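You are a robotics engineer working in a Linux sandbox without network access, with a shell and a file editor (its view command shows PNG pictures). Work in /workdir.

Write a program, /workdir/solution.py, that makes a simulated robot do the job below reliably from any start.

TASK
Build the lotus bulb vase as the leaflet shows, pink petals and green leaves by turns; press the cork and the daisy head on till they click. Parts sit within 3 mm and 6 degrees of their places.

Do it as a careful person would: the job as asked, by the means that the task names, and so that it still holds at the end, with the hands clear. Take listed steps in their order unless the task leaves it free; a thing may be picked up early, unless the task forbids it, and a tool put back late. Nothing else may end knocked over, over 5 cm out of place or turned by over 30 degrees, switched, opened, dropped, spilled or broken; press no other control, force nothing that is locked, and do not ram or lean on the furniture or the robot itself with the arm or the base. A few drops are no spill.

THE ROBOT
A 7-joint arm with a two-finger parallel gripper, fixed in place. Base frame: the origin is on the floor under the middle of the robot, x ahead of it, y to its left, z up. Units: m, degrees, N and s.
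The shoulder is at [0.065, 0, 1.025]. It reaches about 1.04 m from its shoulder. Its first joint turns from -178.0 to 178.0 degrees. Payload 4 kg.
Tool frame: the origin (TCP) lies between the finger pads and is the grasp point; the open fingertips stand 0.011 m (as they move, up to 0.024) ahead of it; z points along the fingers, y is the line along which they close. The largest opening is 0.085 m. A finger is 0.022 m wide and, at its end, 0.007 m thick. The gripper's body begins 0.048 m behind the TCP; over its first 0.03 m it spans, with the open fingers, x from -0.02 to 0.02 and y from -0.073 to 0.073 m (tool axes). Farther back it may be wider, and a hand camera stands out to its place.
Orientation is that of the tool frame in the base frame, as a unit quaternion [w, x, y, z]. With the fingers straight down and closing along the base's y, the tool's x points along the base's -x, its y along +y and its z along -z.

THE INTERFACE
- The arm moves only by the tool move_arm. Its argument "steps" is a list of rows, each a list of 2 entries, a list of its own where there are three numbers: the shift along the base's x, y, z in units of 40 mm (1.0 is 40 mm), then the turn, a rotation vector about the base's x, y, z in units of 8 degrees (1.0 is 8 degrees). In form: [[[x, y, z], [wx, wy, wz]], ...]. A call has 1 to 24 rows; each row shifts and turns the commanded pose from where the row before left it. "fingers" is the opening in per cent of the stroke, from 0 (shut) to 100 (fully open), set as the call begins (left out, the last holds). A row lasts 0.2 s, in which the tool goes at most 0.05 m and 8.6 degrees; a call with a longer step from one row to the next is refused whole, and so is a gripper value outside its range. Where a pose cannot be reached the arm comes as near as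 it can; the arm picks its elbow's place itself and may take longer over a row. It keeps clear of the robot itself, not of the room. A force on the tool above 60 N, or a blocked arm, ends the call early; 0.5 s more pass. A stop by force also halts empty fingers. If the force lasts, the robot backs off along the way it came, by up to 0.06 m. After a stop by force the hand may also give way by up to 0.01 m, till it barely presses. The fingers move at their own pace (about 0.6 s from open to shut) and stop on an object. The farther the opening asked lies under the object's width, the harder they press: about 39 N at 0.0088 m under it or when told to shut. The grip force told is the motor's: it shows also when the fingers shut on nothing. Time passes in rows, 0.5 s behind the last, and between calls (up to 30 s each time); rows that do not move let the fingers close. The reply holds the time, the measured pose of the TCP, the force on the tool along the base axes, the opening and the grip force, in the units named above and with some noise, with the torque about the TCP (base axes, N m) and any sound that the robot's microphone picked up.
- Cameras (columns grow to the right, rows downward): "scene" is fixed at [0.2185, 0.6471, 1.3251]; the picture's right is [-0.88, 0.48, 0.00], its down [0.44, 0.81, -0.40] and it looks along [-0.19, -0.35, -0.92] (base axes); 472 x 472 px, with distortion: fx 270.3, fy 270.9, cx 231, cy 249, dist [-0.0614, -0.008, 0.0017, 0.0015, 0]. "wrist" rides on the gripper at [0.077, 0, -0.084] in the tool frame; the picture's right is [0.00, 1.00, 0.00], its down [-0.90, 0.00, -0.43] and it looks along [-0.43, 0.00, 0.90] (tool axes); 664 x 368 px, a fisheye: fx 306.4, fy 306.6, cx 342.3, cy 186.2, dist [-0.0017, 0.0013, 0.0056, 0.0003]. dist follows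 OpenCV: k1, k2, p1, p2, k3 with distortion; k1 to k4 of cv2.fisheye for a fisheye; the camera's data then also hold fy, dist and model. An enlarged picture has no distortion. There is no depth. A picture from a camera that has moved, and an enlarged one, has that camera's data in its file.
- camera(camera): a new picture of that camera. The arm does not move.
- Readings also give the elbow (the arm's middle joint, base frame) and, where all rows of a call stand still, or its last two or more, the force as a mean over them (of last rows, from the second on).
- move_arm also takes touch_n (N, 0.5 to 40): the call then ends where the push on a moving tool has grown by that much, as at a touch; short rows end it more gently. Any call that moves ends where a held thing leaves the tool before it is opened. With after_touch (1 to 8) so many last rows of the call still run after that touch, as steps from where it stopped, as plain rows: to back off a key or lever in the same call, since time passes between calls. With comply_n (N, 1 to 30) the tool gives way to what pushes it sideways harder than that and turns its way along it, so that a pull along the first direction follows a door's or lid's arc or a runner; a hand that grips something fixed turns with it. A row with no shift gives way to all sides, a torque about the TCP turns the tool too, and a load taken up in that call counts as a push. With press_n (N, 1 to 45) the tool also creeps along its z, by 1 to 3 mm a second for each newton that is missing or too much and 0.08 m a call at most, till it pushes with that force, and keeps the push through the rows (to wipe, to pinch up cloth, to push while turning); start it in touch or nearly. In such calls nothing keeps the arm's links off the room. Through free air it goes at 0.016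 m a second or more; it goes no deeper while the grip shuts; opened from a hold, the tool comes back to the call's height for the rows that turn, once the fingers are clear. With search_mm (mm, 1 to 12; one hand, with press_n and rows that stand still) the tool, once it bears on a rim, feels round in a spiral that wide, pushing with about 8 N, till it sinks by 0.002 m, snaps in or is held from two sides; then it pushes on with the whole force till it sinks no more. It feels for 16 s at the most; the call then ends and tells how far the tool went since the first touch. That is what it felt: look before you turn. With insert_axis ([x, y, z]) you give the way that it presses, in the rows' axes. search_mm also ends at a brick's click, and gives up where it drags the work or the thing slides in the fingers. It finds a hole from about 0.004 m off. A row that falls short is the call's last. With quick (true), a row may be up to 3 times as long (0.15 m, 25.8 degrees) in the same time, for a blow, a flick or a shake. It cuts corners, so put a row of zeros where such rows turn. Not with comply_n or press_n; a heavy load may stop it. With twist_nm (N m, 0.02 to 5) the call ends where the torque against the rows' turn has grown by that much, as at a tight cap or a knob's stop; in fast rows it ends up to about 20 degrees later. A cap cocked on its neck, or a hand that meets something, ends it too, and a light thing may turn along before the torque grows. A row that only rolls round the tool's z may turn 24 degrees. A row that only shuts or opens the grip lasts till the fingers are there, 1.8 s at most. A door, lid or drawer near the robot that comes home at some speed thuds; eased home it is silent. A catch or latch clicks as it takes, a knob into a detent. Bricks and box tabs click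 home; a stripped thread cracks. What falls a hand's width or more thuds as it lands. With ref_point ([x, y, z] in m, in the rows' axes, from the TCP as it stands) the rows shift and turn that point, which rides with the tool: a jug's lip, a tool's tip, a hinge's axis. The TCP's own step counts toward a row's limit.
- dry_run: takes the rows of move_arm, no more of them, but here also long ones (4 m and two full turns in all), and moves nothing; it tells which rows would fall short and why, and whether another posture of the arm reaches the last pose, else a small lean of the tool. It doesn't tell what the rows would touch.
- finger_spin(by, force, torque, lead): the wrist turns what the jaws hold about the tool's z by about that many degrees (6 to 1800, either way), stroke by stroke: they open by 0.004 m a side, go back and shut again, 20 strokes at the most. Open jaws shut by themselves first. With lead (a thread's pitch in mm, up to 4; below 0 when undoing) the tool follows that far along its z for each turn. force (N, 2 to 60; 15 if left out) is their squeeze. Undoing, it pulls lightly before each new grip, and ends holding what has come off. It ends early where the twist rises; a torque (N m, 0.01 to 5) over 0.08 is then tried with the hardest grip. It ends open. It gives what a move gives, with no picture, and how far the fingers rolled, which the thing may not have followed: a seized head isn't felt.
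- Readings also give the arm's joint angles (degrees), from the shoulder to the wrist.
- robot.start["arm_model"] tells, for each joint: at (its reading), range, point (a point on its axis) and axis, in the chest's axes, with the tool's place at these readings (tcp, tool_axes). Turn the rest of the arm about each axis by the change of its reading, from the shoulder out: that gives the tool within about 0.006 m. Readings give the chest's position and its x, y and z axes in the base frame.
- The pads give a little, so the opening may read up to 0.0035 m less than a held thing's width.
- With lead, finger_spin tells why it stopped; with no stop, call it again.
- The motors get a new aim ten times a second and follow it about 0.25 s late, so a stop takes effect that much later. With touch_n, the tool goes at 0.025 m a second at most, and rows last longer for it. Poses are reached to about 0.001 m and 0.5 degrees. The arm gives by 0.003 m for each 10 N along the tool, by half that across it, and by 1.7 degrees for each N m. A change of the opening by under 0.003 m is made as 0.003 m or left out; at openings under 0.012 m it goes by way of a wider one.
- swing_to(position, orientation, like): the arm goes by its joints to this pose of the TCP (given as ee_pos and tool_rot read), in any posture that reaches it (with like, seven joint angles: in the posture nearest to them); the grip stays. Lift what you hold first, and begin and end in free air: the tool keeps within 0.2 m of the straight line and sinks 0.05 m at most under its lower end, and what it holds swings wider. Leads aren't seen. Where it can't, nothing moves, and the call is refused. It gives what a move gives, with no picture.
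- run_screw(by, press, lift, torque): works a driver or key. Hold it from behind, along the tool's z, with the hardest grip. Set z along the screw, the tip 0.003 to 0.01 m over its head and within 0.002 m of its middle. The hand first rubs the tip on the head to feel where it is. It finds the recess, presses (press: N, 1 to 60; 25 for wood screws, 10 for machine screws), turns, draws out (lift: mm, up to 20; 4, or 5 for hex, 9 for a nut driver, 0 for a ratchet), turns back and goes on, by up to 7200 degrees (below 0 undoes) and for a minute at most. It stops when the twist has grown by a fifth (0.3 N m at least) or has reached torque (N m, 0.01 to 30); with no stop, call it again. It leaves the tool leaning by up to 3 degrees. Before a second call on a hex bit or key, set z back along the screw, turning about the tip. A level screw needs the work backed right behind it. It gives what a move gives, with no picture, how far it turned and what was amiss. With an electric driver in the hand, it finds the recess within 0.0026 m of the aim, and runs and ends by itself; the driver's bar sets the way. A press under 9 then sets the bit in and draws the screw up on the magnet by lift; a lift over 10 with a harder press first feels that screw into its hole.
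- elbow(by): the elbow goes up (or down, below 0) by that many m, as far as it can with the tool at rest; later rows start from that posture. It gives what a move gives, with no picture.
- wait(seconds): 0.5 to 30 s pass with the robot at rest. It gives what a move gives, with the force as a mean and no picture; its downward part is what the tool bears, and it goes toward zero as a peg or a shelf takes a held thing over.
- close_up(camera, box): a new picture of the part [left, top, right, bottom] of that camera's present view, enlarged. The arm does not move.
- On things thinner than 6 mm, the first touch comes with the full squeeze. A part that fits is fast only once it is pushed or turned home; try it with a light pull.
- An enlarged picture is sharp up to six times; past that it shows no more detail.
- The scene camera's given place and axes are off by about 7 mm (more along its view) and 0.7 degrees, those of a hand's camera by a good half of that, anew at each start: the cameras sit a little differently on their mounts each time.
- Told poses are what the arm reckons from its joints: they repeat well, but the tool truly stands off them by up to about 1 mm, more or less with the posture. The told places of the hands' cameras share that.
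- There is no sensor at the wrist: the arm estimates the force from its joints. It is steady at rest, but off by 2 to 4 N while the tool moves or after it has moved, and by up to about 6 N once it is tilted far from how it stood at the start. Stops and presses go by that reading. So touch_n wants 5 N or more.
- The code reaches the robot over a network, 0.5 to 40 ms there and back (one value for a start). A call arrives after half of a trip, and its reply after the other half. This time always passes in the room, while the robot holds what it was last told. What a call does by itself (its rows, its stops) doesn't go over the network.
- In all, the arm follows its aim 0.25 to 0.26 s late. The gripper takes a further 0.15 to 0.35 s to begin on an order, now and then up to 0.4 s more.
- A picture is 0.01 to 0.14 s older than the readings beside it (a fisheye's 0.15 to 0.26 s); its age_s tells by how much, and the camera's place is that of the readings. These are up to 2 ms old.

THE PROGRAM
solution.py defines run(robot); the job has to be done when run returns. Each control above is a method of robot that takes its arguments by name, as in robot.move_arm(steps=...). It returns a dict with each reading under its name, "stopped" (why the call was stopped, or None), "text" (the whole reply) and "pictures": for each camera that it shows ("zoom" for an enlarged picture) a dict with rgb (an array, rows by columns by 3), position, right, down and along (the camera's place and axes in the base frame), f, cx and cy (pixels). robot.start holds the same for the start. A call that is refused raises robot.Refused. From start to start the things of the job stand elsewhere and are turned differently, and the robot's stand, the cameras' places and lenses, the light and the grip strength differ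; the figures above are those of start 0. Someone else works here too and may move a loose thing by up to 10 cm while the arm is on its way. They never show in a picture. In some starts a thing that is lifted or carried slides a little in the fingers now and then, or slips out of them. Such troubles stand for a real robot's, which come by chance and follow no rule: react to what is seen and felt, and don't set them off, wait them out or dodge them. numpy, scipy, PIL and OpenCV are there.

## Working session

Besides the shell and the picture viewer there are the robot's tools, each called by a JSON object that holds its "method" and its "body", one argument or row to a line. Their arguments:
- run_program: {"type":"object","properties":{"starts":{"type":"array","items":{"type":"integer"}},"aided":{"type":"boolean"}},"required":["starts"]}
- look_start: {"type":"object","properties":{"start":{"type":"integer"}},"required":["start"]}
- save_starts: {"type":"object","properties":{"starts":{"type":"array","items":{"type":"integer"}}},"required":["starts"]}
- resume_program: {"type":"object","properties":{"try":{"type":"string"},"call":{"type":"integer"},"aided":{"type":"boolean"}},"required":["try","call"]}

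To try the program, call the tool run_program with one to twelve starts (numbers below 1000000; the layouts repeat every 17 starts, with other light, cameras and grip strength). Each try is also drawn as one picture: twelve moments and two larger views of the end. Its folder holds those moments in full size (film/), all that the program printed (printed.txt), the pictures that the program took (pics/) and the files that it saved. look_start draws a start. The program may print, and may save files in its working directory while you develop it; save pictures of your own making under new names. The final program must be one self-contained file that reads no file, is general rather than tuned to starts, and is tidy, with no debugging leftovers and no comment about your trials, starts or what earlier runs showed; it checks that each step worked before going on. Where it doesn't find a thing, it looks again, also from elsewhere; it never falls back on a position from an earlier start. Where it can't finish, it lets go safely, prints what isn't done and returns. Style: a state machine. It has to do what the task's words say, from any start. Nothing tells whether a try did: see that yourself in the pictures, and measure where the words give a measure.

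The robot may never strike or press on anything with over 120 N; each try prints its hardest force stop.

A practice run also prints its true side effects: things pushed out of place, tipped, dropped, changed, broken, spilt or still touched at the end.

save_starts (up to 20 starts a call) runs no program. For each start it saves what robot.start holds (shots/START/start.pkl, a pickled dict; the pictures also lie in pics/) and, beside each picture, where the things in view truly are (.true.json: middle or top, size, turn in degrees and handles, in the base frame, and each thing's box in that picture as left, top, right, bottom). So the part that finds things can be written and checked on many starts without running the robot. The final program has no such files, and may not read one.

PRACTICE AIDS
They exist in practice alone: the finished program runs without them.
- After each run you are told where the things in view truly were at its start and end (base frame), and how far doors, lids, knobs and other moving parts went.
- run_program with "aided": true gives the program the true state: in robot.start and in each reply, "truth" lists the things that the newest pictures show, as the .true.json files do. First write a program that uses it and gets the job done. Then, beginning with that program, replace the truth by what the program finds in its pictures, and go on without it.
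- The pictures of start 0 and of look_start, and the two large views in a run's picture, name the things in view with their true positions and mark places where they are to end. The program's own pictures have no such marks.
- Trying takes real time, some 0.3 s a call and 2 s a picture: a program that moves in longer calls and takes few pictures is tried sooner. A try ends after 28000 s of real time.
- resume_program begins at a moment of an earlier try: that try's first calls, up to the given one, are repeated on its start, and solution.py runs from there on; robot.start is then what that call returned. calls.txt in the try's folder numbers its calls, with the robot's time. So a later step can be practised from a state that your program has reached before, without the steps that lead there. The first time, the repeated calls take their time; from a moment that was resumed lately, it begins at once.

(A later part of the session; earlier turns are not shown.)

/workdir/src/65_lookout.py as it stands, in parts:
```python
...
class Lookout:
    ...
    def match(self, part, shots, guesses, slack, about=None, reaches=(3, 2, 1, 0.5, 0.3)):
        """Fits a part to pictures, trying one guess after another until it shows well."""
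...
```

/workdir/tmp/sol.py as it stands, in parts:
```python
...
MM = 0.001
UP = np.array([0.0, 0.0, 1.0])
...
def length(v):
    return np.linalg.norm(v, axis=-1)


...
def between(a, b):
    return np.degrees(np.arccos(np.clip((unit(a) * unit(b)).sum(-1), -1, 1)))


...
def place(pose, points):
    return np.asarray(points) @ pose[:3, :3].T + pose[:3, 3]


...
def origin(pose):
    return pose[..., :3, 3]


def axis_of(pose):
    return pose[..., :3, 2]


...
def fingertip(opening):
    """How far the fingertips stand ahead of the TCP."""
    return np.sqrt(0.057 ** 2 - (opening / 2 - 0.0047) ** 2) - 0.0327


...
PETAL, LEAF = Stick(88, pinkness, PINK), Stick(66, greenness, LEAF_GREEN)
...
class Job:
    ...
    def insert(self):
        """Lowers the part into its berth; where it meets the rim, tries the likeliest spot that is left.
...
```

```bash
cd /workdir; sed -n 1,186p src/60_planner.py; cat /tmp/bash_jobs.1000/7a09efb9fe96/stdout | tail -n +15
```

```text
# ----------------------------------------------------------------------------------- planner

class Berth(namedtuple("Berth", "base local entry spare seat")):
    """A place for a part: on which thing and where on it, how far the part slides in, how far short it may be
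    let go, and which of its seats in the vase this is (None for a stopover on the way there)."""

    @property
    def pose(self):
        return self.base.pose @ self.local

    @property
    def way_out(self):
        return axis_of(self.pose) if self.entry else UP


Plan = namedtuple("Plan", "grip opening hand berth release")


class Planner:
    """Chooses grips, viewpoints and paths that the arm reaches and that keep clear of everything."""
    BACK_OFF, HEADROOM, LET_GO = 0.045, 0.16, 6 * MM
    CLIMBS = (0, 0), (0, 0.8), (0.7, 0), (0.35, 3)
    TURNS = [hand_turn(yaw, tipped(towards, lean)) for yaw in range(0, 360, 30)
             for towards, lean in [(0, 0), *product(range(0, 360, 45), (12, 24, 36))]]

    def __init__(self, arm, camera, scene):
        self.arm, self.camera, self.scene = arm, camera, scene
        self.failed = []

    def effort(self, hands, openings, skip=(), margin=8 * MM, least=0.6 * MM):
        """How awkward each hand pose is; infinite where it is out of reach or touches something."""
        ease = self.arm.ease(hands)
        corners = hand_dots(openings[0])[::3]
        usable = (ease > 0) & ((hands[:, 2, :3] @ corners.T).min(1) + hands[:, 2, 3] > self.scene.table)
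        cost = np.full(len(hands), np.inf)
        if usable.any():
            gaps = np.min([self.scene.gaps(hands[usable], opening, skip) for opening in openings], 0)
            cost[usable] = (np.clip(1 - ease[usable] / 20, 0, 1) ** 2 + (np.clip(1 - gaps / margin, 0, 1) ** 2).sum(1) +
                            np.where(gaps.min(1) < least, np.inf, 0))
        for hand in self.failed:
            cost += (length(origin(hands) - origin(hand)) < 0.05) & ((hands[:, :3, :3] * hand[:3, :3]).sum((1, 2)) > 2.95)
        return cost

    def easiest(self, hands, opening, skip=()):
        hands = np.array(hands)
        return hands[np.argmin(self.effort(hands, (opening,), skip) + np.abs(self.arm.posture(hands)[4] - self.arm.joints[6]) / 1000)]

    def holds(self, part, grips, pose, room):
        """For each grip of a part at this pose, opened by `room`: the least effort, and the hand's pose that has it."""
        turned = np.array([pose @ yawed(angle) for angle in part.shape.turns if angle % 15 == 0])
        hands = turned @ np.array([grip.hand for grip in grips])[:, None]
        costs = np.abs(self.arm.posture(hands)[4] - self.arm.joints[6]) / 1000 + (np.maximum(lean_of(hands) - 35, 0) / 25) ** 2
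        costs[self.arm.ease(hands @ frame(origin=-self.BACK_OFF * UP)) < 0] = np.inf
        for width in {grip.width for grip in grips}:
            some = np.isfinite(costs) & [[grip.width == width] for grip in grips]
            costs[some] += self.effort(hands[some], (width + room, width), (part,))
        return costs.min(1), hands[np.arange(len(grips)), costs.argmin(1)]

    def plan(self, part, seats, stopovers, hold=None):
        """How to take a part to one of its seats, or to one of the `stopovers()` from which it can be taken there.

        `hold` is the grip in which it already is, if any.
        """
        grips = part.shape.grips + (hold,) * (hold is not None)
        own = np.array([np.inf if grip is hold else grip.cost for grip in grips])
        take, hands, room = np.where(np.isinf(own), 0, np.inf), [None] * len(grips), 0.0
        for room in (14 * MM, 8 * MM, 4 * MM) * (hold is None):
            take, hands = self.holds(part, grips, part.pose, room)
            take += own
            if np.isfinite(take.min()):
                break

        def place_in(berth):
            spread = 0.02 if berth.base is self.scene.ground else self.LET_GO
            return self.holds(part, grips, shifted(berth.pose, berth.spare * berth.way_out), spread)

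        berths, places = list(seats), [place_in(berth) for berth in seats]
        costs = np.array([cost for cost, _ in places]).reshape(-1, len(grips))
        if not seats or (take + costs).min() > (own + costs).min() + 4.5:
            berths += stopovers()
            places += [place_in(berth) for berth in berths[len(seats):]]
            costs = np.array([cost for cost, _ in places])
        onward = np.array([np.inf if seats and berth.seat is None else 0.0 for berth in berths])
        for _ in range(2):
            finish = (costs + onward[:, None]).min(0)
            onward = np.minimum(onward, 1 + (costs + own + finish).min(1))
        total = take + costs + onward[:, None]
        if not np.isfinite(total.min()):
            raise OutOfGrasp(f"there is no way to move the {part.name}")
        to, by = np.unravel_index(total.argmin(), total.shape)
        room = min(room, 6 * MM) if grips[by].sink.any() else room
        return Plan(grips[by], min(grips[by].width + room, STROKE), hands[by], berths[to], places[to][1][by])

    def resting_places(self, part):
        spot, middle = self.free_spot(part), frame(origin=-part.shape.middle(frame()))
        poses = [frame(resting(yaw, tilt, twist), spot) @ middle for tilt, twist, sunk in chain(part.shape.rests, part.shape.topples)
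                 if not sunk for yaw in range(0, 360, 30 if tilt % 180 else 360)]
        poses = np.array([self.scene.dropped(part.shape, pose) for pose in poses])
        return [Berth(self.scene.ground, pose, 0, 4 * MM, None) for pose in poses[self.roomy(part, poses)]]

    def roomy(self, part, poses):
        """Which of these poses keep a part well away from all others, or as far as can be."""
        rooms = np.array([self.scene.room_for(part, pose) for pose in poses])
        return rooms > min(rooms.max() - MM, 12 * MM)

    def stick_stands(self, part):
        """The free slots of the petal board, and the rails, across which a stick lies with room for the fingers under it."""
        (holder, rails), depth = self.scene.boards, Board.SLOT_DEPTH * MM
        middle = frame(origin=-part.shape.middle(frame()))
        return ([Berth(holder, along(mouth, -depth), depth, 0, None) for mouth in self.scene.free_mouths(holder)] +
                [Berth(rails, frame(resting(yaw, 90, 90), BRIDGE) @ middle, 0, 0, None) for yaw in (-15, 0, 15, 165, 180, 195)])

    def landing(self, part, held):
        """The hand's pose above a free spot that holds a part as nearly at rest as the hand can turn it."""
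        scene, shape, spot = self.scene, part.shape, self.free_spot(part)
        poses = [frame(rotation) @ held for rotation in self.TURNS]
        poses = np.array([scene.dropped(shape, shifted(pose, spot - shape.middle(pose))) for pose in poses])
        poses = poses[self.roomy(part, poses)]
        hands = np.array([shifted(pose, 0.02 * UP) for pose in poses]) @ inverse(held)
        topple = np.array([gap(scene.laid(shape, pose), pose)[1] for pose in poses])
        return hands[np.argmin(self.effort(hands, (self.arm.opening,), (part,), margin=0.03) + topple / 20 + lean_of(hands) / 60)]

    def free_spot(self, part):
        """The place on a board, or on the block that held the sticks, that has the most level room round it."""
        grid = np.array(list(product(np.arange(-0.1, 0.101, 0.01), np.arange(-0.11, 0.111, 0.01), [Board.THICKNESS * MM])))
        spots = np.concatenate([place(board.pose, grid) for board in self.scene.boards])
        spots[:len(grid), 2] = self.scene.floor(spots[:len(grid)])
        room = np.zeros(len(spots))
        for radius in np.arange(0.005, 0.06, 0.005):
            floor = self.scene.floor(spots[:, None] + radius * heading(np.arange(0, 360, 15)))
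            room[(np.abs(floor - spots[:, 2:]).max(1) < MM) & (room > radius - 0.006)] = radius
        others = np.concatenate([thing.balls() for thing in self.scene.known([part])])
        apart = (length(spots[:, None, :2] - others[:, :2]) - others[:, 3]).min(1)
        reach = length((spots - self.arm.shoulder)[:, :2])
        return spots[np.argmax(3 * np.minimum(room, apart) + np.minimum(apart, 0.1) - 0.2 * np.abs(reach - 0.52))]

    def touches(self, part):
        """The best poses of the shut hand with its tip on top of a part and clear of any step beside it, and their costs.

        The tip goes on the highest places near the middle; on a stick it may also go anywhere along its length.
        """
        balls, hands, costs = part.balls(), [], []
        tops = balls[:, :3] + balls[:, 3:] * UP
        misses = 0.5 * length(balls[:, :3] - part.shape.middle(part.pose)) - tops[:, 2]
        misses -= misses.min()
        places = [index for index in np.argsort(misses)[:7] if misses[index] < 4.5 * MM]
        if isinstance(part.shape, Stick):
            places += [*range(4, len(balls), 9), 1, len(balls) - 2]
        for index, rotation in product(set(places), self.TURNS):
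            dots = hand_dots(0) @ rotation.T
            hands.append(frame(rotation, tops[index] - dots[dots[:, 2] < dots[:, 2].min() + 0.1 * MM].mean(0)))
            costs.append(misses[index] / 0.01)
        hands = np.array(hands)
        raised = self.effort(frame(origin=3 * MM * UP) @ hands, (0,), (part,), margin=5 * MM, least=2.5 * MM)
        costs = np.array(costs) + self.effort(hands, (0,), (part,)) + np.minimum(raised, 4) + lean_of(hands) / 10
        return hands[np.argsort(costs)[:24]], np.sort(costs)[:24]

    def drag(self, part):
        """Two poses of the shut hand between which its tip drags a part to where it is easier to take.

        The part may not climb a step or go towards the table's edge, and brushes past other parts only if it must.
        """
        scene, shape, (hands, costs) = self.scene, part.shape, self.touches(part)
        brink = min(scene.inland(shape.middle(part.pose)), 0.05)
        sunk, room = max(scene.sunk(shape, part.pose), 0), min(scene.room_for(part, part.pose), 2 * MM)
        own, best = [grip.cost for grip in shape.grips], (np.inf,)
        for way, distance in product(heading(np.arange(0, 360, 15)), (0.025, 0.05, 0.08)):
            path = [shifted(part.pose, share * distance * way) for share in np.linspace(0.125, 1, 8)]
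            rooms = np.array([scene.room_for(part, pose) for pose in path])
            if (scene.inland(shape.middle(path[-1])) > brink and rooms.min() > min(room, 0) - 1.5 * MM and
                    all(scene.sunk(shape, pose) < sunk + MM for pose in path)):
                take = min((self.holds(part, shape.grips, scene.laid(shape, path[-1]), 8 * MM)[0] + own).min(), 15)
                ends = [frame(origin=share * distance * way) @ hands for share in (0.5, 1)]
                total = costs + sum(self.effort(end, (0,), (part,)) for end in ends) / 2 + take + 20 * distance
                total += 10 * np.sum(rooms < max(room - MM, 0))
                best = min(best, (total.min(), hands[total.argmin()], ends[1][total.argmin()]), key=first)
        if np.isinf(best[0]):
            raise Setback(f"there is no way to drag the {part.name}")
        return best[1:]

    def viewpoint(self, points, distance, slant, avoid=(), skip=()):
        """A hand pose that shows the points from about `slant` degrees off the vertical, and not from where `avoid` are."""
        point, sight = points.mean(0), self.camera.mount[:3, :3] @ turn([1, 0, 0], 12) @ UP
        hands = np.array([frame(r, point - r @ (origin(self.camera.mount) + distance * sight)) for r in self.TURNS])
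```

```bash
cd /workdir; cat > tmp/flat.py <<'E'
import re,glob,collections,sys
C=collections.defaultdict(collections.Counter); ex=[]
for f in sorted(glob.glob('runs/*/log.txt')):
    run=f.split('/')[1]
    if int(run[:3])<int(sys.argv[1]) or run[:3]=='067': continue
    cur=None
    for l in open(f):
        m=re.match(r'   plan w18 cost ([\d.]+) lean (\d+)->',l)
        if m: cost=float(m[1])
        m=re.match(r'   confirm (petal|leaf) True \S+ \[([^\]]+)\] tilt ([\d.]+)',l)
        if m: conf=(m[1],float(m[2].split()[2]),float(m[3]))
        m=re.match(r'GRASP (petal|leaf) #(\d+)',l)
        if m: cur=(conf[0],'pinch' if cost>=3 else 'deep','flat z%d'%round(conf[1]/2-.01)*1 if 0 else ('z%d'%min((761,769,776,779,781),key=lambda z:abs(z-conf[1])) if abs(conf[2]-90)<2.5 else 'ramp')) if conf[2]>50 else None; at=m[2]
        if cur and l.startswith('   DROP'): cur=None
        if cur and (l.startswith('RELEASE') or l.startswith('INSERT')): C[cur]['ok']+=1; cur=None
        if cur and l.startswith('RECOVER'):
            t=re.sub(r'.*cpu \d+ ','',l.strip()); t='slip' if 'left the tool' in t or 'slipped' in t else re.sub(r'the (petal|leaf)|the ','',t)[:16].strip()
            C[cur][t]+=1; cur=None
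for k in sorted(C): print(k,dict(C[k]))
E
python3 tmp/flat.py 36; cat /tmp/bash_jobs.1000/7a09efb9fe96/stdout | tail -n +15
```

```text
('leaf', 'deep', 'ramp') {'ok': 4}
('leaf', 'deep', 'z776') {'ok': 11}
('leaf', 'deep', 'z779') {'ok': 1}
('leaf', 'pinch', 'ramp') {'ok': 5, 'trimmings board': 1, 'hand did not get': 1}
('leaf', 'pinch', 'z761') {'ok': 3, 'fingers missed': 9, 'slip': 2}
('leaf', 'pinch', 'z769') {'ok': 2, 'fingers missed': 3, 'has turned in f': 2}
('leaf', 'pinch', 'z779') {'slip': 9, 'fingers missed': 6, 'did not come al': 2, 'ok': 1}
('leaf', 'pinch', 'z781') {'ok': 1}
('petal', 'deep', 'ramp') {'fingers missed': 1, 'ok': 2}
('petal', 'deep', 'z776') {'ok': 9, 'fingers missed': 5}
('petal', 'pinch', 'ramp') {'ok': 5, 'trimmings board': 1, 'fingers missed': 1, 'fingers met some': 4}
('petal', 'pinch', 'z761') {'ok': 4, 'fingers missed': 3, 'slip': 5}
('petal', 'pinch', 'z769') {'did not come al': 1, 'ok': 3, 'slip': 3, 'fingers missed': 4, 'fingers met some': 4}
('petal', 'pinch', 'z776') {'fingers missed': 1}
('petal', 'pinch', 'z779') {'ok': 1, 'slip': 1}
('petal', 'pinch', 'z781') {'ok': 3, 'slip': 2}
```

```bash
cd /workdir; cat dev/pinch_test.py | head -70; cat > tmp/flat2.py <<'E'
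import re,glob,collections,sys
sys.path.insert(0,'dev')
from off import *
C=collections.defaultdict(collections.Counter)
def ident(name,o,pitch):
    sh=PETAL if name=='petal' else LEAF
    g=min(sh.grips,key=lambda g:length(origin(g.hand)*1e3-o)+abs(between(-axis_of(g.hand),UP)-pitch))
    tip=place(g.hand,[[s*11*MM,0,fingertip(18*MM)] for s in (-1,1)]); low=tip[np.argmax(-np.sign(origin(g.hand)[1])*tip[:,1])]; hi=tip.sum(0)-low
    return round(low[2]*1e3), round(abs(pitch-90)), 'rises->tip' if hi[2]>low[2] else 'rises->foot'
for f in sorted(glob.glob('runs/*/log.txt')):
    run=f.split('/')[1]
    if int(run[:3])<40 or run[:3]=='067': continue
    cur=None
    for l in open(f):
        m=re.match(r'   plan w18 cost ([\d.]+) lean (\d+)->.*\) \[([^\]]+)\] pitch (\d+)',l)
        if m: cost=float(m[1]); o=np.array(m[3].split(),float); pitch=int(m[4])
        m=re.match(r'   confirm (petal|leaf) True \S+ \[([^\]]+)\] tilt ([\d.]+)',l)
        if m: conf=(m[1],float(m[2].split()[2]),float(m[3]))
        m=re.match(r'GRASP (petal|leaf) #(\d+)',l)
        if m: cur=(conf[0],*ident(conf[0],o,pitch)) if abs(conf[2]-90)<2.5 and cost>=3 else None
        if cur and l.startswith('   DROP'): cur=None
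        if cur and (l.startswith('RELEASE') or l.startswith('INSERT')): C[cur]['ok']+=1; cur=None
        if cur and l.startswith('RECOVER'):
            t=re.sub(r'.*cpu \d+ ','',l.strip()); t='slip' if 'left the tool' in t or 'slipped' in t or 'come al' in t else re.sub(r'the (petal|leaf)|the ','',t)[:16].strip()
            C[cur][t]+=1; cur=None
for k in sorted(C): print(k,dict(C[k]))
E
python3 tmp/flat2.py
```

```text
import random
def pinch(job, rng, P):
    arm, part, planner = job.arm, job.part, job.planner
    grips = []
    for sign in (-1, 1):
        slant = P['slant']
        rotation = turn(UP, 90) @ turn([0, 1, 0], sign * (90 + slant)) @ hand_turn(0)
        down = np.array([0, -sign * MM, 0])
        grips.append(Grip(hand_at(rotation, P['at'] * MM * UP - down, fingertip(18 * MM), np.sign(sign * slant) * 11 * MM), 18 * MM, 0, down @ rotation))
    costs, hands = planner.holds(part, grips, part.pose, 6 * MM)
    if np.isinf(costs.min()): return 'noplan'
    grip, hand = grips[costs.argmin()], hands[costs.argmin()]
    planner.set_fingers(P['pre'] * MM)
    planner.travel(along(hand, -0.045))
    old = hand
    if not job.lookout.confirm(part): return 'lost'
    hand = part.shape.twin(part.pose, hand @ inverse(grip.hand)) @ grip.hand
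    if gap(hand, old)[1] > 12 or gap(hand, old)[0] > .012: return 'moved'
    arm.follow([along(hand, -0.035), along(hand, -0.022)], step=0.01)
    arm.follow([along(hand, -3 * MM)], step=4 * MM, touch_n=7)
    if not arm.stopped:
        arm.settle(along(hand, -3 * MM), -axis_of(hand), 0.5 * MM)
        arm.follow([hand], step=1.5 * MM, touch_n=7)
    if gap(arm.pose, hand)[0] > 2 * MM: arm.follow([along(hand, -.03)], step=.006); return 'met'
    arm.follow([hand @ frame(origin=P['sink'] * grip.sink)], step=1.5 * MM)
    P['F'] = arm.force[2]; rel = inverse(hand) @ arm.pose; P['roll'] = round(float(np.degrees(turn_of(rel[:3, :3]))[0]), 1); P['dy'] = round(rel[1, 3] * 1e3, 1)
    arm.grip((18 - P['under']) * MM)
    P['w'], P['gf'], P['F2'] = round(arm.opening * 1e3, 1), GF[0], arm.force[2]
    def held(): return GF[0] > 6 and arm.opening > .0145
    res = 'ok'
    if not held(): res = 'miss'
    else:
        up = shifted(hand, 0.024 * UP)
        if not arm.follow([shifted(arm.aim, 0.024 * UP)], step=4 * MM) or not held(): res = 'lift'
        else:
            about = frame(origin=origin(up)); s = 1
            for k in range(2):
                way = [shifted(about @ yawed(a) @ inverse(about) @ up, d * UP) for a, d in ((25, .04), (-25, .0), (20, .04), (0, 0))]
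                if not arm.follow(way) or not held(): res = 'slip%d' % k; break
        if res == 'ok':
            arm.follow([shifted(hand, 2 * MM * UP)], step=4 * MM)
    arm.grip(0.026)
    arm.follow([along(arm.aim, -.03)], step=0.01)
    return res
GF = [0]
_take0 = Arm.take
def _take(self, reply): _take0(self, reply); GF[0] = reply['grasp_force']
Arm.take = _take
def test(job):
    arm, sc, planner = job.arm, job.scene, job.planner
    rng = random.Random(int(abs(origin(sc.disc.pose)).sum() * 1e7)); out = open('pinch.txt', 'w')
    name = rng.choice(['leaf', 'petal'])
    job.part = part = min([p for p in sc.parts if p.name == name and p.pose is not None], key=lambda p: length(origin(p.pose) - origin(sc.disc.pose)))
    job.approach(); job.grasp()
    away = unit((origin(sc.disc.pose) - arm.shoulder) * [1, 1, 0])
    spot = origin(sc.disc.pose) - 0.122 * away - 0.02 * UP
    side = np.cross(UP, away)
    poses = [frame(turn(UP, azimuth(side) + a) @ turn([0, 1, 0], 30) @ turn(UP, b), spot - 0.03 * heading(azimuth(side) + a) + 0.004 * UP) for a in (0, 180) for b in (90, 270)]
    hand = planner.easiest([p @ inverse(job.held) for p in poses], 0.018, (part,))
    job.bring(hand); part.pose, job.held = sc.laid(part.shape, arm.pose @ job.held), None
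    arm.grip(0.04); arm.follow([along(arm.aim, -0.04)])
    part.forget(); job.lookout.search(part, [[part.last]])
    for n in range(TRIALS):
        P = design(rng); P['at'] = P['at'][name == 'petal']
        try: res = pinch(job, rng, P)
        except Setback as e: res = 'setback'
        print(name, res, 'z%.0f' % (sc.floor(part.shape.middle(part.pose)[None])[0] * 1e3), ' '.join('%s=%s' % kv for kv in P.items()), file=out, flush=True)
        if res in ('lost', 'slip0', 'slip1', 'setback'):
            part.forget(); job.lookout.search(part, [[part.last]])
('leaf', 10, 12, 'rises->foot') {'has turned in f': 1}
('leaf', 33, 12, 'rises->foot') {'fingers missed': 1, 'slip': 2}
('leaf', 33, 12, 'rises->tip') {'ok': 4, 'has turned in f': 1, 'fingers missed': 3, 'slip': 1}
('leaf', 33, 25, 'rises->foot') {'fingers missed': 12, 'slip': 7}
('leaf', 33, 25, 'rises->tip') {'slip': 3}
('petal', 12, 12, 'rises->foot') {'ok': 1}
('petal', 12, 12, 'rises->tip') {'slip': 1}
('petal', 28, 12, 'rises->tip') {'fingers missed': 2, 'fingers met some': 1}
('petal', 28, 25, 'rises->foot') {'slip': 1}
('petal', 28, 25, 'rises->tip') {'ok': 1, 'fingers missed': 1}
('petal', 44, 12, 'rises->foot') {'ok': 2, 'slip': 2, 'fingers missed': 1, 'fingers met some': 2}
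('petal', 44, 12, 'rises->tip') {'slip': 1}
('petal', 44, 25, 'rises->foot') {'fingers missed': 2, 'slip': 2, 'ok': 1}
('petal', 44, 25, 'rises->tip') {'fingers missed': 2, 'fingers met some': 1, 'slip': 1}
('petal', 55, 25, 'rises->tip') {'slip': 1}
```

```bash
cd /workdir; tail -n +13 /tmp/bash_jobs.1000/7a09efb9fe96/stdout | cut -c1-150; tail -n +71 dev/pinch_test.py; cat runs/067_start*/pinch.txt | awk '{k=$1" "$3; for(i=4;i<=NF;i++) if($i~/^(slant|at)=/) k=k" "$i; n[k]++; if($2=="ok") o[k]++} END{for(k in n) print k, o[k]+0"/"n[k]}' | sort; grep -h leaf runs/067_start*/pinch.txt | head -20 | cut -c1-150
```

```text
0.62 0.95 0.58 0.99 runs/070_start138 [('0.83', array([261., 588., 760.])), ('0.81', array([609., 243., 760.]))] 2.3s
0.68 0.97 0.68 0.97 runs/056_start77 [('0.92', array([150., 502., 760.])), ('0.85', array([495., 148., 760.]))] 2.1s
92
040_start55 0.92 0.75 0.8 0.9 0.0 0.90 0.75 0.9 0.9 0.0 0.76 0.68 0.5 2.4 0.3 2.3s
040_start58 0.89 0.83 1.2 0.8 0.0 0.89 0.81 1.1 0.6 0.0 0.67 0.59 2.3 3.6 0.0 14.6s
040_start70 0.87 0.83 0.5 0.9 0.0 0.82 0.82 0.6 0.8 0.1 0.76 0.61 2.9 3.5 0.2 14.4s
040_start71 0.93 0.78 1.1 0.6 0.0 0.93 0.76 1.1 0.6 0.0 0.83 0.66 2.9 5.1 0.0 7.8s
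042_start60 0.93 0.86 0.9 1.2 0.1 0.91 0.86 0.9 1.0 0.1 0.57 0.51 0.4 20.4 179.8 12.9s
042_start61 0.88 0.82 1.0 1.2 0.1 0.83 0.82 1.0 1.0 0.1 0.73 0.62 3.9 5.2 0.1 12.0s
042_start69 0.88 0.74 1.3 1.0 0.1 0.77 0.68 1.0 1.2 0.1 0.93 0.80 5.6 5.5 0.2 1.9s
042_start75 0.87 0.81 1.2 1.3 0.0 0.87 0.80 1.2 1.2 0.0 0.64 0.66 1.0 5.8 0.6 13.8s
042_start87 0.88 0.86 1.5 1.7 0.0 0.86 0.84 1.7 1.6 0.0 0.61 0.55 3.4 6.9 0.3 13.6s
045_start62 0.93 0.81 1.2 1.0 0.0 0.94 0.79 1.2 1.0 0.0 0.70 0.62 2.4 6.4 0.0 14.1s
045_start63 0.90 0.83 1.0 1.5 0.0 0.92 0.82 1.1 1.4 0.1 0.80 0.44 1.2 12.5 90.2 8.0s
045_start65 0.93 0.89 1.5 1.3 0.0 0.92 0.87 1.5 1.2 0.0 0.56 0.72 8.3 0.9 0.2 13.5s
045_start66 0.87 0.80 1.0 1.0 0.0 0.88 0.79 1.0 0.9 0.0 0.66 0.65 2.1 2.2 0.1 12.3s
053_start68 0.88 0.80 0.9 1.0 0.0 0.85 0.79 1.0 0.9 0.1 0.59 0.52 0.5 3.9 0.1 13.3s
053_start72 0.93 0.76 0.2 0.4 0.0 0.91 0.76 0.4 0.4 0.0 0.43 0.33 11.1 6.3 90.7 12.6s
053_start73 0.86 0.82 1.1 0.9 0.0 0.84 0.82 1.2 0.9 0.0 0.69 0.35 1.0 12.9 90.4 12.6s
053_start74 0.89 0.81 1.4 0.9 0.0 0.91 0.79 1.4 0.9 0.0 0.43 0.39 2.6 22.6 179.9 12.1s
056_start76 0.88 0.83 1.0 0.5 0.2 0.87 0.76 0.8 0.7 0.1 0.47 0.53 8.4 7.9 0.1 13.0s
056_start77 0.92 0.85 0.7 1.2 0.0 0.90 0.85 0.8 1.1 0.1 0.43 0.47 68.6 6.6 0.2 11.0s
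056_start78 0.93 0.86 1.1 1.2 0.0 0.92 0.85 1.0 1.1 0.0 0.34 0.52 23.8 4.4 0.1 13.1s
056_start79 0.89 0.83 0.8 1.6 0.0 0.88 0.82 0.9 1.5 0.0 0.71 0.54 2.6 3.4 0.6 9.9s
056_start80 0.92 0.83 0.5 0.9 0.0 0.92 0.83 0.7 0.9 0.0 0.83 0.66 3.6 1.4 0.3 5.4s
056_start81 0.89 0.85 1.4 1.1 0.0 0.86 0.83 1.3 1.1 0.0 0.41 0.51 71.3 7.6 0.2 14.5s
056_start82 0.93 0.87 1.0 1.1 0.0 0.90 0.86 1.2 1.1 0.0 0.77 0.64 4.3 3.0 0.0 7.5s
056_start83 0.87 0.79 1.2 0.9 0.0 0.87 0.77 1.1 0.9 0.0 0.54 0.51 5.0 9.2 0.4 15.7s
056_start85 0.92 0.80 1.5 1.1 0.1 0.89 0.76 1.3 1.2 0.1 0.53 0.52 11.6 9.6 0.2 11.2s
056_start86 0.93 0.85 0.7 0.8 0.0 0.92 0.86 0.7 0.8 0.0 0.65 0.61 4.8 5.0 0.3 7.7s
056_start88 0.92 0.77 1.3 0.8 0.1 0.90 0.76 1.3 0.9 0.1 0.76 0.42 0.9 10.0 0.5 13.6s
057_start100 0.79 0.77 1.4 0.8 0.0 0.75 0.76 1.3 0.8 0.0 0.34 0.49 13.5 6.2 0.1 15.4s
057_start89 0.91 0.75 0.6 0.8 0.0 0.88 0.75 0.8 0.7 0.0 0.54 0.46 6.7 6.7 0.2 15.0s
057_start90 0.84 0.83 0.5 1.6 0.0 0.82 0.83 0.5 1.4 0.0 0.88 0.61 0.3 1.5 0.1 6.5s
057_start91 0.87 0.80 1.5 1.1 0.0 0.86 0.79 1.5 1.1 0.0 0.71 0.50 1.0 14.6 90.3 13.1s
057_start92 0.84 0.78 0.7 1.4 0.0 0.84 0.80 0.7 1.1 0.0 0.80 0.68 3.3 1.8 0.6 9.0s
057_start93 0.92 0.83 0.7 0.7 0.1 0.92 0.81 0.8 0.7 0.1 0.71 0.68 7.3 6.4 0.1 7.8s
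057_start94 0.93 0.87 2.1 2.1 0.1 0.92 0.86 2.1 1.9 0.1 0.65 0.48 2.3 20.8 179.5 12.4s
057_start95 0.91 0.85 0.8 1.1 0.0 0.89 0.85 0.9 1.0 0.0 0.50 0.58 2.5 4.0 0.2 13.6s
057_start97 0.89 0.81 1.0 0.5 0.0 0.89 0.80 1.2 0.6 0.0 0.76 0.57 3.9 3.9 0.1 7.0s
057_start98 0.88 0.84 1.1 0.8 0.0 0.84 0.82 1.1 0.9 0.0 0.75 0.67 3.2 1.5 0.2 2.8s
057_start99 0.92 0.86 1.0 1.2 0.1 0.92 0.86 0.9 1.1 0.0 0.60 0.74 9.4 7.2 0.2 14.2s
062_start108 0.89 0.79 1.5 1.5 0.1 0.89 0.78 1.7 1.6 0.1 0.59 0.56 2.9 2.6 0.7 13.5s
065_start115 0.85 0.84 1.3 1.3 0.0 0.78 0.81 1.3 1.2 0.0 0.61 0.76 0.8 2.2 0.3 8.2s
065_start116 0.94 0.87 1.2 1.2 0.0 0.91 0.86 1.3 1.2 0.0 0.69 0.57 1.2 3.7 0.5 15.1s
065_start119 0.91 0.77 1.8 1.4 0.0 0.89 0.79 1.7 1.4 0.0 0.71 0.69 0.3 2.7 0.3 7.8s
065_start120 0.92 0.83 0.2 0.2 0.0 0.91 0.85 0.3 0.2 0.0 0.50 0.60 8.7 7.3 0.2 12.4s
065_start143 0.80 0.79 0.4 1.6 0.0 0.77 0.80 0.4 1.3 0.0 0.40 0.38 494.6 501.1 86.1 13.8s
066_start200 0.90 0.85 1.5 1.6 0.0 0.88 0.84 1.6 1.6 0.0 0.26 0.52 54.8 0.4 0.2 15.2s
066_start201 0.86 0.77 1.0 1.9 0.1 0.79 0.65 0.6 1.0 0.1 0.88 0.79 2.0 2.3 0.1 2.5s
066_start202 0.83 0.79 1.1 0.8 0.0 0.81 0.77 0.9 0.8 0.0 0.35 0.53 14.3 5.4 0.4 15.0s
066_start203 0.92 0.84 1.0 1.2 0.0 0.96 0.82 1.0 1.1 0.0 0.47 0.43 3.7 87.8 89.4 14.6s
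066_start204 0.89 0.76 2.6 2.1 0.1 0.85 0.66 2.4 2.1 0.0 0.82 0.71 3.3 2.0 0.1 2.2s
066_start205 0.92 0.83 0.3 0.6 0.0 0.92 0.85 0.3 0.6 0.0 0.65 0.60 1.9 2.1 0.1 14.0s
066_start206 0.81 0.82 1.7 1.2 0.1 0.74 0.75 1.4 1.2 0.1 0.53 0.59 7.3 6.6 0.0 15.1s
066_start207 0.92 0.78 1.4 1.3 0.0 0.91 0.77 1.5 1.4 0.0 0.70 0.36 1.6 81.2 90.1 14.0s
066_start208 0.92 0.76 1.3 1.1 0.0 0.89 0.76 1.2 1.1 0.0 0.50 0.57 3.0 5.3 0.3 12.3s
066_start210 0.88 0.81 0.8 0.7 0.0 0.87 0.80 0.7 0.6 0.0 0.58 0.49 12.9 16.6 0.6 11.0s
066_start211 0.88 0.81 0.6 1.8 0.0 0.88 0.81 0.6 1.6 0.1 0.66 0.65 6.1 7.5 0.2 14.1s
070_start134 0.83 0.79 1.0 0.7 0.0 0.84 0.77 1.0 0.7 0.0 0.58 0.46 7.5 7.9 0.0 11.3s
070_start135 0.82 0.80 2.9 1.7 0.0 0.74 0.69 2.9 1.8 0.0 0.48 0.41 5.6 8.6 0.2 13.5s
070_start136 0.92 0.81 0.9 1.1 0.0 0.91 0.82 0.8 1.0 0.1 0.75 0.62 1.2 1.8 0.0 11.8s
070_start138 0.83 0.81 0.9 1.2 0.0 0.81 0.81 1.1 1.3 0.0 0.73 0.66 2.9 2.8 0.2 2.2s
070_start140 0.90 0.74 0.9 0.9 0.0 0.87 0.74 1.0 0.8 0.0 0.67 0.61 6.6 7.0 0.1 16.6s
070_start141 0.92 0.86 1.1 0.7 0.0 0.93 0.86 1.1 0.8 0.0 0.42 0.67 22.2 5.4 0.0 9.0s
070_start142 0.88 0.77 1.0 1.0 0.0 0.87 0.76 1.1 1.0 0.0 0.60 0.42 5.7 24.5 0.4 10.9s
070_start144 0.93 0.85 1.0 0.9 0.1 0.91 0.84 1.1 0.9 0.0 0.34 0.52 62.7 3.8 0.5 10.6s
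072_start156 0.89 0.74 1.0 1.5 0.1 0.86 0.73 0.9 1.4 0.1 0.77 0.46 0.8 14.4 89.9 12.2s
072_start158 0.92 0.85 1.2 1.3 0.0 0.94 0.84 1.3 1.4 0.0 0.68 0.44 5.6 10.7 90.3 14.2s
072_start159 0.87 0.79 1.6 1.1 0.0 0.88 0.72 1.3 1.1 0.0 0.60 0.47 5.5 2.5 0.1 9.7s
072_start160 0.86 0.81 1.0 1.0 0.1 0.86 0.80 0.9 0.8 0.1 0.73 0.68 3.0 1.7 0.3 5.6s
072_start161 0.76 0.78 2.2 1.4 0.1 0.70 0.67 1.8 1.6 0.1 0.89 0.79 0.7 0.8 0.1 2.0s
072_start162 0.93 0.83 1.3 0.7 0.1 0.92 0.73 1.2 0.7 0.1 0.50 0.49 62.7 24.3 180.0 9.9s
072_start163 0.85 0.80 65.6 0.6 0.1 0.81 0.82 65.5 0.6 0.1 0.76 0.70 67.5 2.6 0.2 2.0s
072_start164 0.93 0.82 1.3 0.8 0.0 0.95 0.81 1.3 0.8 0.0 0.71 0.50 5.4 23.4 0.1 12.3s
_surv0 = Job.survey
def _surv(self):
    _surv0(self); test(self)
Job.survey = _surv
Job.recover = lambda self, state, trouble: __import__('traceback').print_exception(trouble, limit=-1)
_run1 = run
def run(robot):
    import io, contextlib, resource
    _run1(robot); print(resource.getrusage(resource.RUSAGE_SELF).ru_maxrss // 1024, 'MB')
TRIALS = 30
def design(rng):
    return dict(slant=rng.choice([12, 18, 25, 33]) * rng.choice([-1, 1]), sink=rng.choice([3, 7, 11]), under=rng.choice([2, 4.5, 9]), pre=rng.choice([21.5, 24]), at=rng.choice([(33, 44), (24, 36)]))
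leaf z760 slant=-12 at=24 0/6
leaf z760 slant=-18 at=24 0/1
leaf z760 slant=-18 at=33 0/1
leaf z760 slant=-25 at=24 0/2
leaf z760 slant=-25 at=33 0/3
leaf z760 slant=-33 at=24 0/1
leaf z760 slant=-33 at=33 0/5
leaf z760 slant=12 at=24 1/1
leaf z760 slant=12 at=33 0/2
leaf z760 slant=18 at=24 0/3
leaf z760 slant=18 at=33 0/4
leaf z760 slant=25 at=24 0/1
leaf z760 slant=25 at=33 0/4
leaf z760 slant=33 at=24 0/3
leaf z780 slant=-12 at=24 0/2
leaf z780 slant=-18 at=24 0/3
leaf z780 slant=-25 at=24 0/2
leaf z780 slant=-25 at=33 0/2
leaf z780 slant=-33 at=33 0/2
leaf z780 slant=12 at=24 0/2
leaf z780 slant=12 at=33 0/1
leaf z780 slant=18 at=24 0/1
leaf z780 slant=18 at=33 0/1
leaf z780 slant=25 at=24 0/1
leaf z780 slant=25 at=33 0/2
leaf z780 slant=33 at=24 0/3
leaf z780 slant=33 at=33 0/1
petal z759 slant=-12 at=36 0/2
petal z759 slant=-18 at=36 0/3
petal z759 slant=-18 at=44 0/4
petal z759 slant=-25 at=36 0/3
petal z759 slant=-25 at=44 0/1
petal z759 slant=-33 at=36 0/1
petal z759 slant=-33 at=44 0/1
petal z759 slant=12 at=36 0/1
petal z759 slant=12 at=44 0/1
petal z759 slant=18 at=36 0/1
petal z759 slant=25 at=36 0/1
petal z759 slant=25 at=44 0/3
petal z759 slant=33 at=36 0/3
petal z759 slant=33 at=44 0/5
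petal z760 slant=-12 at=36 5/14
petal z760 slant=-12 at=44 2/6
petal z760 slant=-18 at=36 6/9
petal z760 slant=-18 at=44 2/7
petal z760 slant=-25 at=36 5/9
petal z760 slant=-25 at=44 4/12
petal z760 slant=-33 at=36 5/11
petal z760 slant=-33 at=44 3/10
petal z760 slant=12 at=36 5/9
petal z760 slant=12 at=44 2/11
petal z760 slant=18 at=36 0/3
petal z760 slant=18 at=44 3/8
petal z760 slant=25 at=36 4/11
petal z760 slant=25 at=44 3/7
petal z760 slant=33 at=36 5/13
petal z760 slant=33 at=44 6/10
leaf slip0 z760 slant=-12 sink=7 under=4.5 pre=24 at=24 F=13.0 roll=-0.1 dy=0.3 w=17.7 gf=23.8 F2=11.8
leaf lift z760 slant=-33 sink=7 under=2 pre=21.5 at=33 F=14.1 roll=-0.2 dy=0.0 w=15.2 gf=11.6 F2=13.7
leaf lost z760 slant=33 sink=3 under=9 pre=21.5 at=24
leaf ok z760 slant=12 sink=7 under=4.5 pre=21.5 at=24 F=10.4 roll=0.1 dy=-0.3 w=17.7 gf=26.4 F2=12.3
leaf slip1 z760 slant=-33 sink=3 under=9 pre=24 at=24 F=6.0 roll=-0.0 dy=0.4 w=17.7 gf=52.3 F2=8.6
leaf miss z760 slant=-25 sink=11 under=2 pre=24 at=33 F=21.6 roll=-0.3 dy=2.7 w=16.4 gf=0.1 F2=3.3
leaf slip1 z760 slant=-12 sink=11 under=4.5 pre=24 at=24 F=21.6 roll=0.1 dy=0.4 w=17.7 gf=21.0 F2=18.4
leaf noplan z780 slant=12 sink=3 under=2 pre=24 at=24
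leaf noplan z780 slant=-18 sink=7 under=2 pre=21.5 at=24
leaf noplan z780 slant=25 sink=3 under=2 pre=24 at=33
leaf noplan z780 slant=18 sink=3 under=9 pre=21.5 at=33
leaf noplan z780 slant=33 sink=11 under=9 pre=24 at=24
leaf noplan z780 slant=-18 sink=11 under=9 pre=21.5 at=24
leaf noplan z780 slant=-25 sink=3 under=4.5 pre=21.5 at=24
leaf noplan z780 slant=12 sink=11 under=2 pre=21.5 at=24
leaf noplan z780 slant=33 sink=7 under=4.5 pre=21.5 at=33
leaf noplan z780 slant=25 sink=11 under=2 pre=21.5 at=33
leaf noplan z780 slant=33 sink=7 under=4.5 pre=24 at=24
leaf noplan z780 slant=-18 sink=3 under=2 pre=24 at=24
leaf noplan z780 slant=18 sink=7 under=4.5 pre=21.5 at=24
```

```bash
cd /workdir && ls src tmp/src_071 && diff -ru tmp/src_071 src | head -400
```

```text
src:
10_geometry.py
20_arm.py
30_camera.py
40_shapes.py
50_scene.py
55_finder.py
60_planner.py
65_lookout.py
70_job.py

tmp/src_071:
10_geometry.py
20_arm.py
30_camera.py
40_shapes.py
50_scene.py
55_finder.py
60_planner.py
65_lookout.py
70_job.py
diff -ru tmp/src_071/40_shapes.py src/40_shapes.py
--- tmp/src_071/40_shapes.py	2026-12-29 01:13:14.408900140 +0000
+++ src/40_shapes.py	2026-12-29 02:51:35.250700214 +0000
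@@ -15,7 +15,7 @@
 SALMON = ((0.18, 0.55), (-0.08, 0.16), (-0.75, 0.5))
 WHITE = ((-0.1, 0.09), (-0.12, 0.15), (-1.0, 0.6))
 BLACK = ((-1.5, 1.5), (-1.5, 1.5), (-5.0, -1.7))
-PALE_WOOD = ((0.06, 0.32), (0.18, 0.6), (-0.8, 0.5))
+PALE_WOOD = ((-0.04, 0.32), (0.18, 0.75), (-0.8, 0.5))
 IN_GLARE = {PINK: ((0.22, 0.5), (-0.4, -0.05), (-1.0, 0.4)), LEAF_GREEN: ((-2.0, -0.1), (0.15, 1.0), (-1.0, 0.4))}
 
 
diff -ru tmp/src_071/55_finder.py src/55_finder.py
--- tmp/src_071/55_finder.py	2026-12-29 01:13:14.408834751 +0000
+++ src/55_finder.py	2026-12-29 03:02:06.555888995 +0000
@@ -105,7 +105,10 @@
         rough = above.best_stamp(wood, patches, range(0, 90, 3), allowed).pose
         allowed = allowed * (length(above.points - origin(rough)) > 0.22)
         guesses, slack = [along(rough @ yawed(yaw), -Board.THICKNESS * MM) for yaw in (0, 90)], (8, 8, 0.1, 0.01, 0.01, 3)
-        bare = max((refit(Board([]), guess, shots, (-8, 0, 8), (-4, 4), slack, (12, 8, 4, 2, 1)) for guess in guesses), key=first)
+        for steps in ((-8, 0, 8), range(-60, 61, 20)):
+            bare = max((refit(Board([]), guess, shots, steps, (-4, 4), slack, (12, 8, 4, 2, 1)) for guess in guesses), key=first)
+            if bare.merit > 0.8:
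+                break
         turned = [bare.pose, bare.pose @ yawed(180)]
         found.append([max((fit(board.shape, guess, shots, slack, reaches=(4, 2, 1))[::-1] for guess in turned), key=first)
                       for board in scene.boards])
@@ -249,21 +252,22 @@
         poses.append(frame(rotation, lump.mean(0) + slide * axis - part.shape.middle(frame(rotation))))
     steps = 1.5 * MM * np.array(list(product(range(-18, 19, 2), range(-4, 5), range(-4, 5)))) @ turn(UP, azimuth(way)).T
     lying = [resting(azimuth(way) + yaw, 90, roll) for yaw, roll in product((-6, 0, 6, 174, 180, 186), range(0, 180, 30))]
-    return poses + best_poses(sketches, part.shape, lying, lump.mean(0), steps)
+    return poses + best_poses(sketches, part, lying, lump.mean(0), steps)
 
 
 def tumbled_poses(sketches, part, middle):
     """Poses near a point, turned any way at all."""
     rotations = [resting(yaw, tilt, twist) for tilt, twist in product(part.shape.tilts, part.shape.spins[::3])
                  for yaw in np.linspace(0, 360, 1 + int(23 * np.sin(np.radians(tilt))), endpoint=False)]
-    return best_poses(sketches, part.shape, rotations, middle, 1.5 * MM * np.array(list(product(range(-6, 7), repeat=3))))
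+    return best_poses(sketches, part, rotations, middle, 1.5 * MM * np.array(list(product(range(-6, 7), repeat=3))))
 
 
-def best_poses(sketches, shape, rotations, middle, steps):
+def best_poses(sketches, part, rotations, middle, steps):
     """The poses with one of these rotations, and one of these steps off a point, that agree best with all pictures."""
+    shape, scene = part.shape, sketches[0].scene
     shifts, found = [sketch.shot.project(middle + steps) - sketch.shot.project(middle) for sketch in sketches], []
     for rotation in rotations:
         pose = frame(rotation, middle - shape.middle(frame(rotation)))
-        merits = sum(sketch.merits(shape, pose, sketch.scene.table, shift) for sketch, shift in zip(sketches, shifts))
+        merits = sum(sketch.merits(shape, pose, scene.table, shift) for sketch, shift in zip(sketches, shifts))
         found.append(Sighting(merits.max(), shifted(pose, steps[merits.argmax()])))
     return [pose for _, pose in sorted(found, key=first, reverse=True)[:10]]
diff -ru tmp/src_071/65_lookout.py src/65_lookout.py
--- tmp/src_071/65_lookout.py	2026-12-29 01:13:14.408695304 +0000
+++ src/65_lookout.py	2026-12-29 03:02:06.554926531 +0000
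@@ -128,9 +128,12 @@
             middle = part.shape.middle(lead[0])
             if (length(studied - middle) > 0.025).all():
                 studied = np.r_[studied, [middle]]
-                if self.study(part, lead):
-                    if length(part.shape.middle(part.pose) - middle) > 0.02:
-                        self.study(part, [part.pose])
+                best = self.study(part, lead)
+                if best.score > self.FAINT and length(part.shape.middle(best.pose) - middle) > 0.02:
+                    closer = self.study(part, [best.pose])
+                    best = closer if closer.convincing else best
+                if best.convincing:
+                    part.pose = self.scene.settled(part.shape, best.pose)
                     return
         raise Lost(f"the {part.name} is nowhere to be seen")
 
@@ -154,7 +157,7 @@
             with suppress(Setback):
                 shots.append(self.view(points, 0.075, 0.25, 28, [shot.eye for shot in shots], (part,)))
         if len(shots) < 2:
-            return False
+            return Match(0.0, 0.0, guesses[0])
         sketches = [Sketch(shot, scene, self.white) for shot in shots]
         guesses = guesses + [pose for sketch in sketches for _, pose in sketch.sightings(part, middle, 0.06)]
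         slack, reaches = (4, 4, 4, 8, 8, 10), (5, 4, 3, 2, 1.5, 1, 0.7)
@@ -163,9 +166,7 @@
             others = (stick_poses(sketches, part, middle) if isinstance(shape, Stick) else
                       tumbled_poses(sketches, part, shape.middle(best.pose)))
             best = self.match(part, shots, [best.pose] + others, slack, reaches=reaches)
-        if best.convincing:
-            part.pose = scene.settled(shape, best.pose)
-        return best.convincing
+        return best
 
     def confirm(self, part):
         """Measures a loose part anew from close by; False if it is not there."""
@@ -235,7 +236,8 @@
             shape = scene.showing(part.shape, guess)
             pose, support = fit(shape, guess, shots, slack, about, screen, reaches)
             merit = np.mean([sketch.merits(shape, pose, scene.table, screen=screen)[0] for sketch in sketches])
-            if Match(merit, support, pose).score > best.score + 0.04:
+            buried = place(pose, shape.balls[:, :3])[:, 2].min() < scene.table - 4 * MM
+            if not buried and Match(merit, support, pose).score > best.score + 0.04:
                 best = Match(merit, support, pose)
             if best.certain:
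                 break
diff -ru tmp/src_071/70_job.py src/70_job.py
--- tmp/src_071/70_job.py	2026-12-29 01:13:14.408856487 +0000
+++ src/70_job.py	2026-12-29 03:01:17.107472631 +0000
@@ -275,7 +275,7 @@
             if arm.stopped:
                 raise Setback(f"the {self.part.name} touched too early")
             touches = self.feel_in(aside, uphill)
-            if arm.clicked or self.offset()[2] < berth.spare + (4.5 * MM if flat else 2.5 * MM):
+            if arm.clicked or self.offset()[2] < berth.spare + (4.5 if flat or self.part.shape is CORK else 2.5) * MM:
                 return self.straighten if berth.base.shape is STEM else self.release
             for touch in touches:
                 miss = (self.OFFSETS - touch[:2]) * spread / MM ** 2
```

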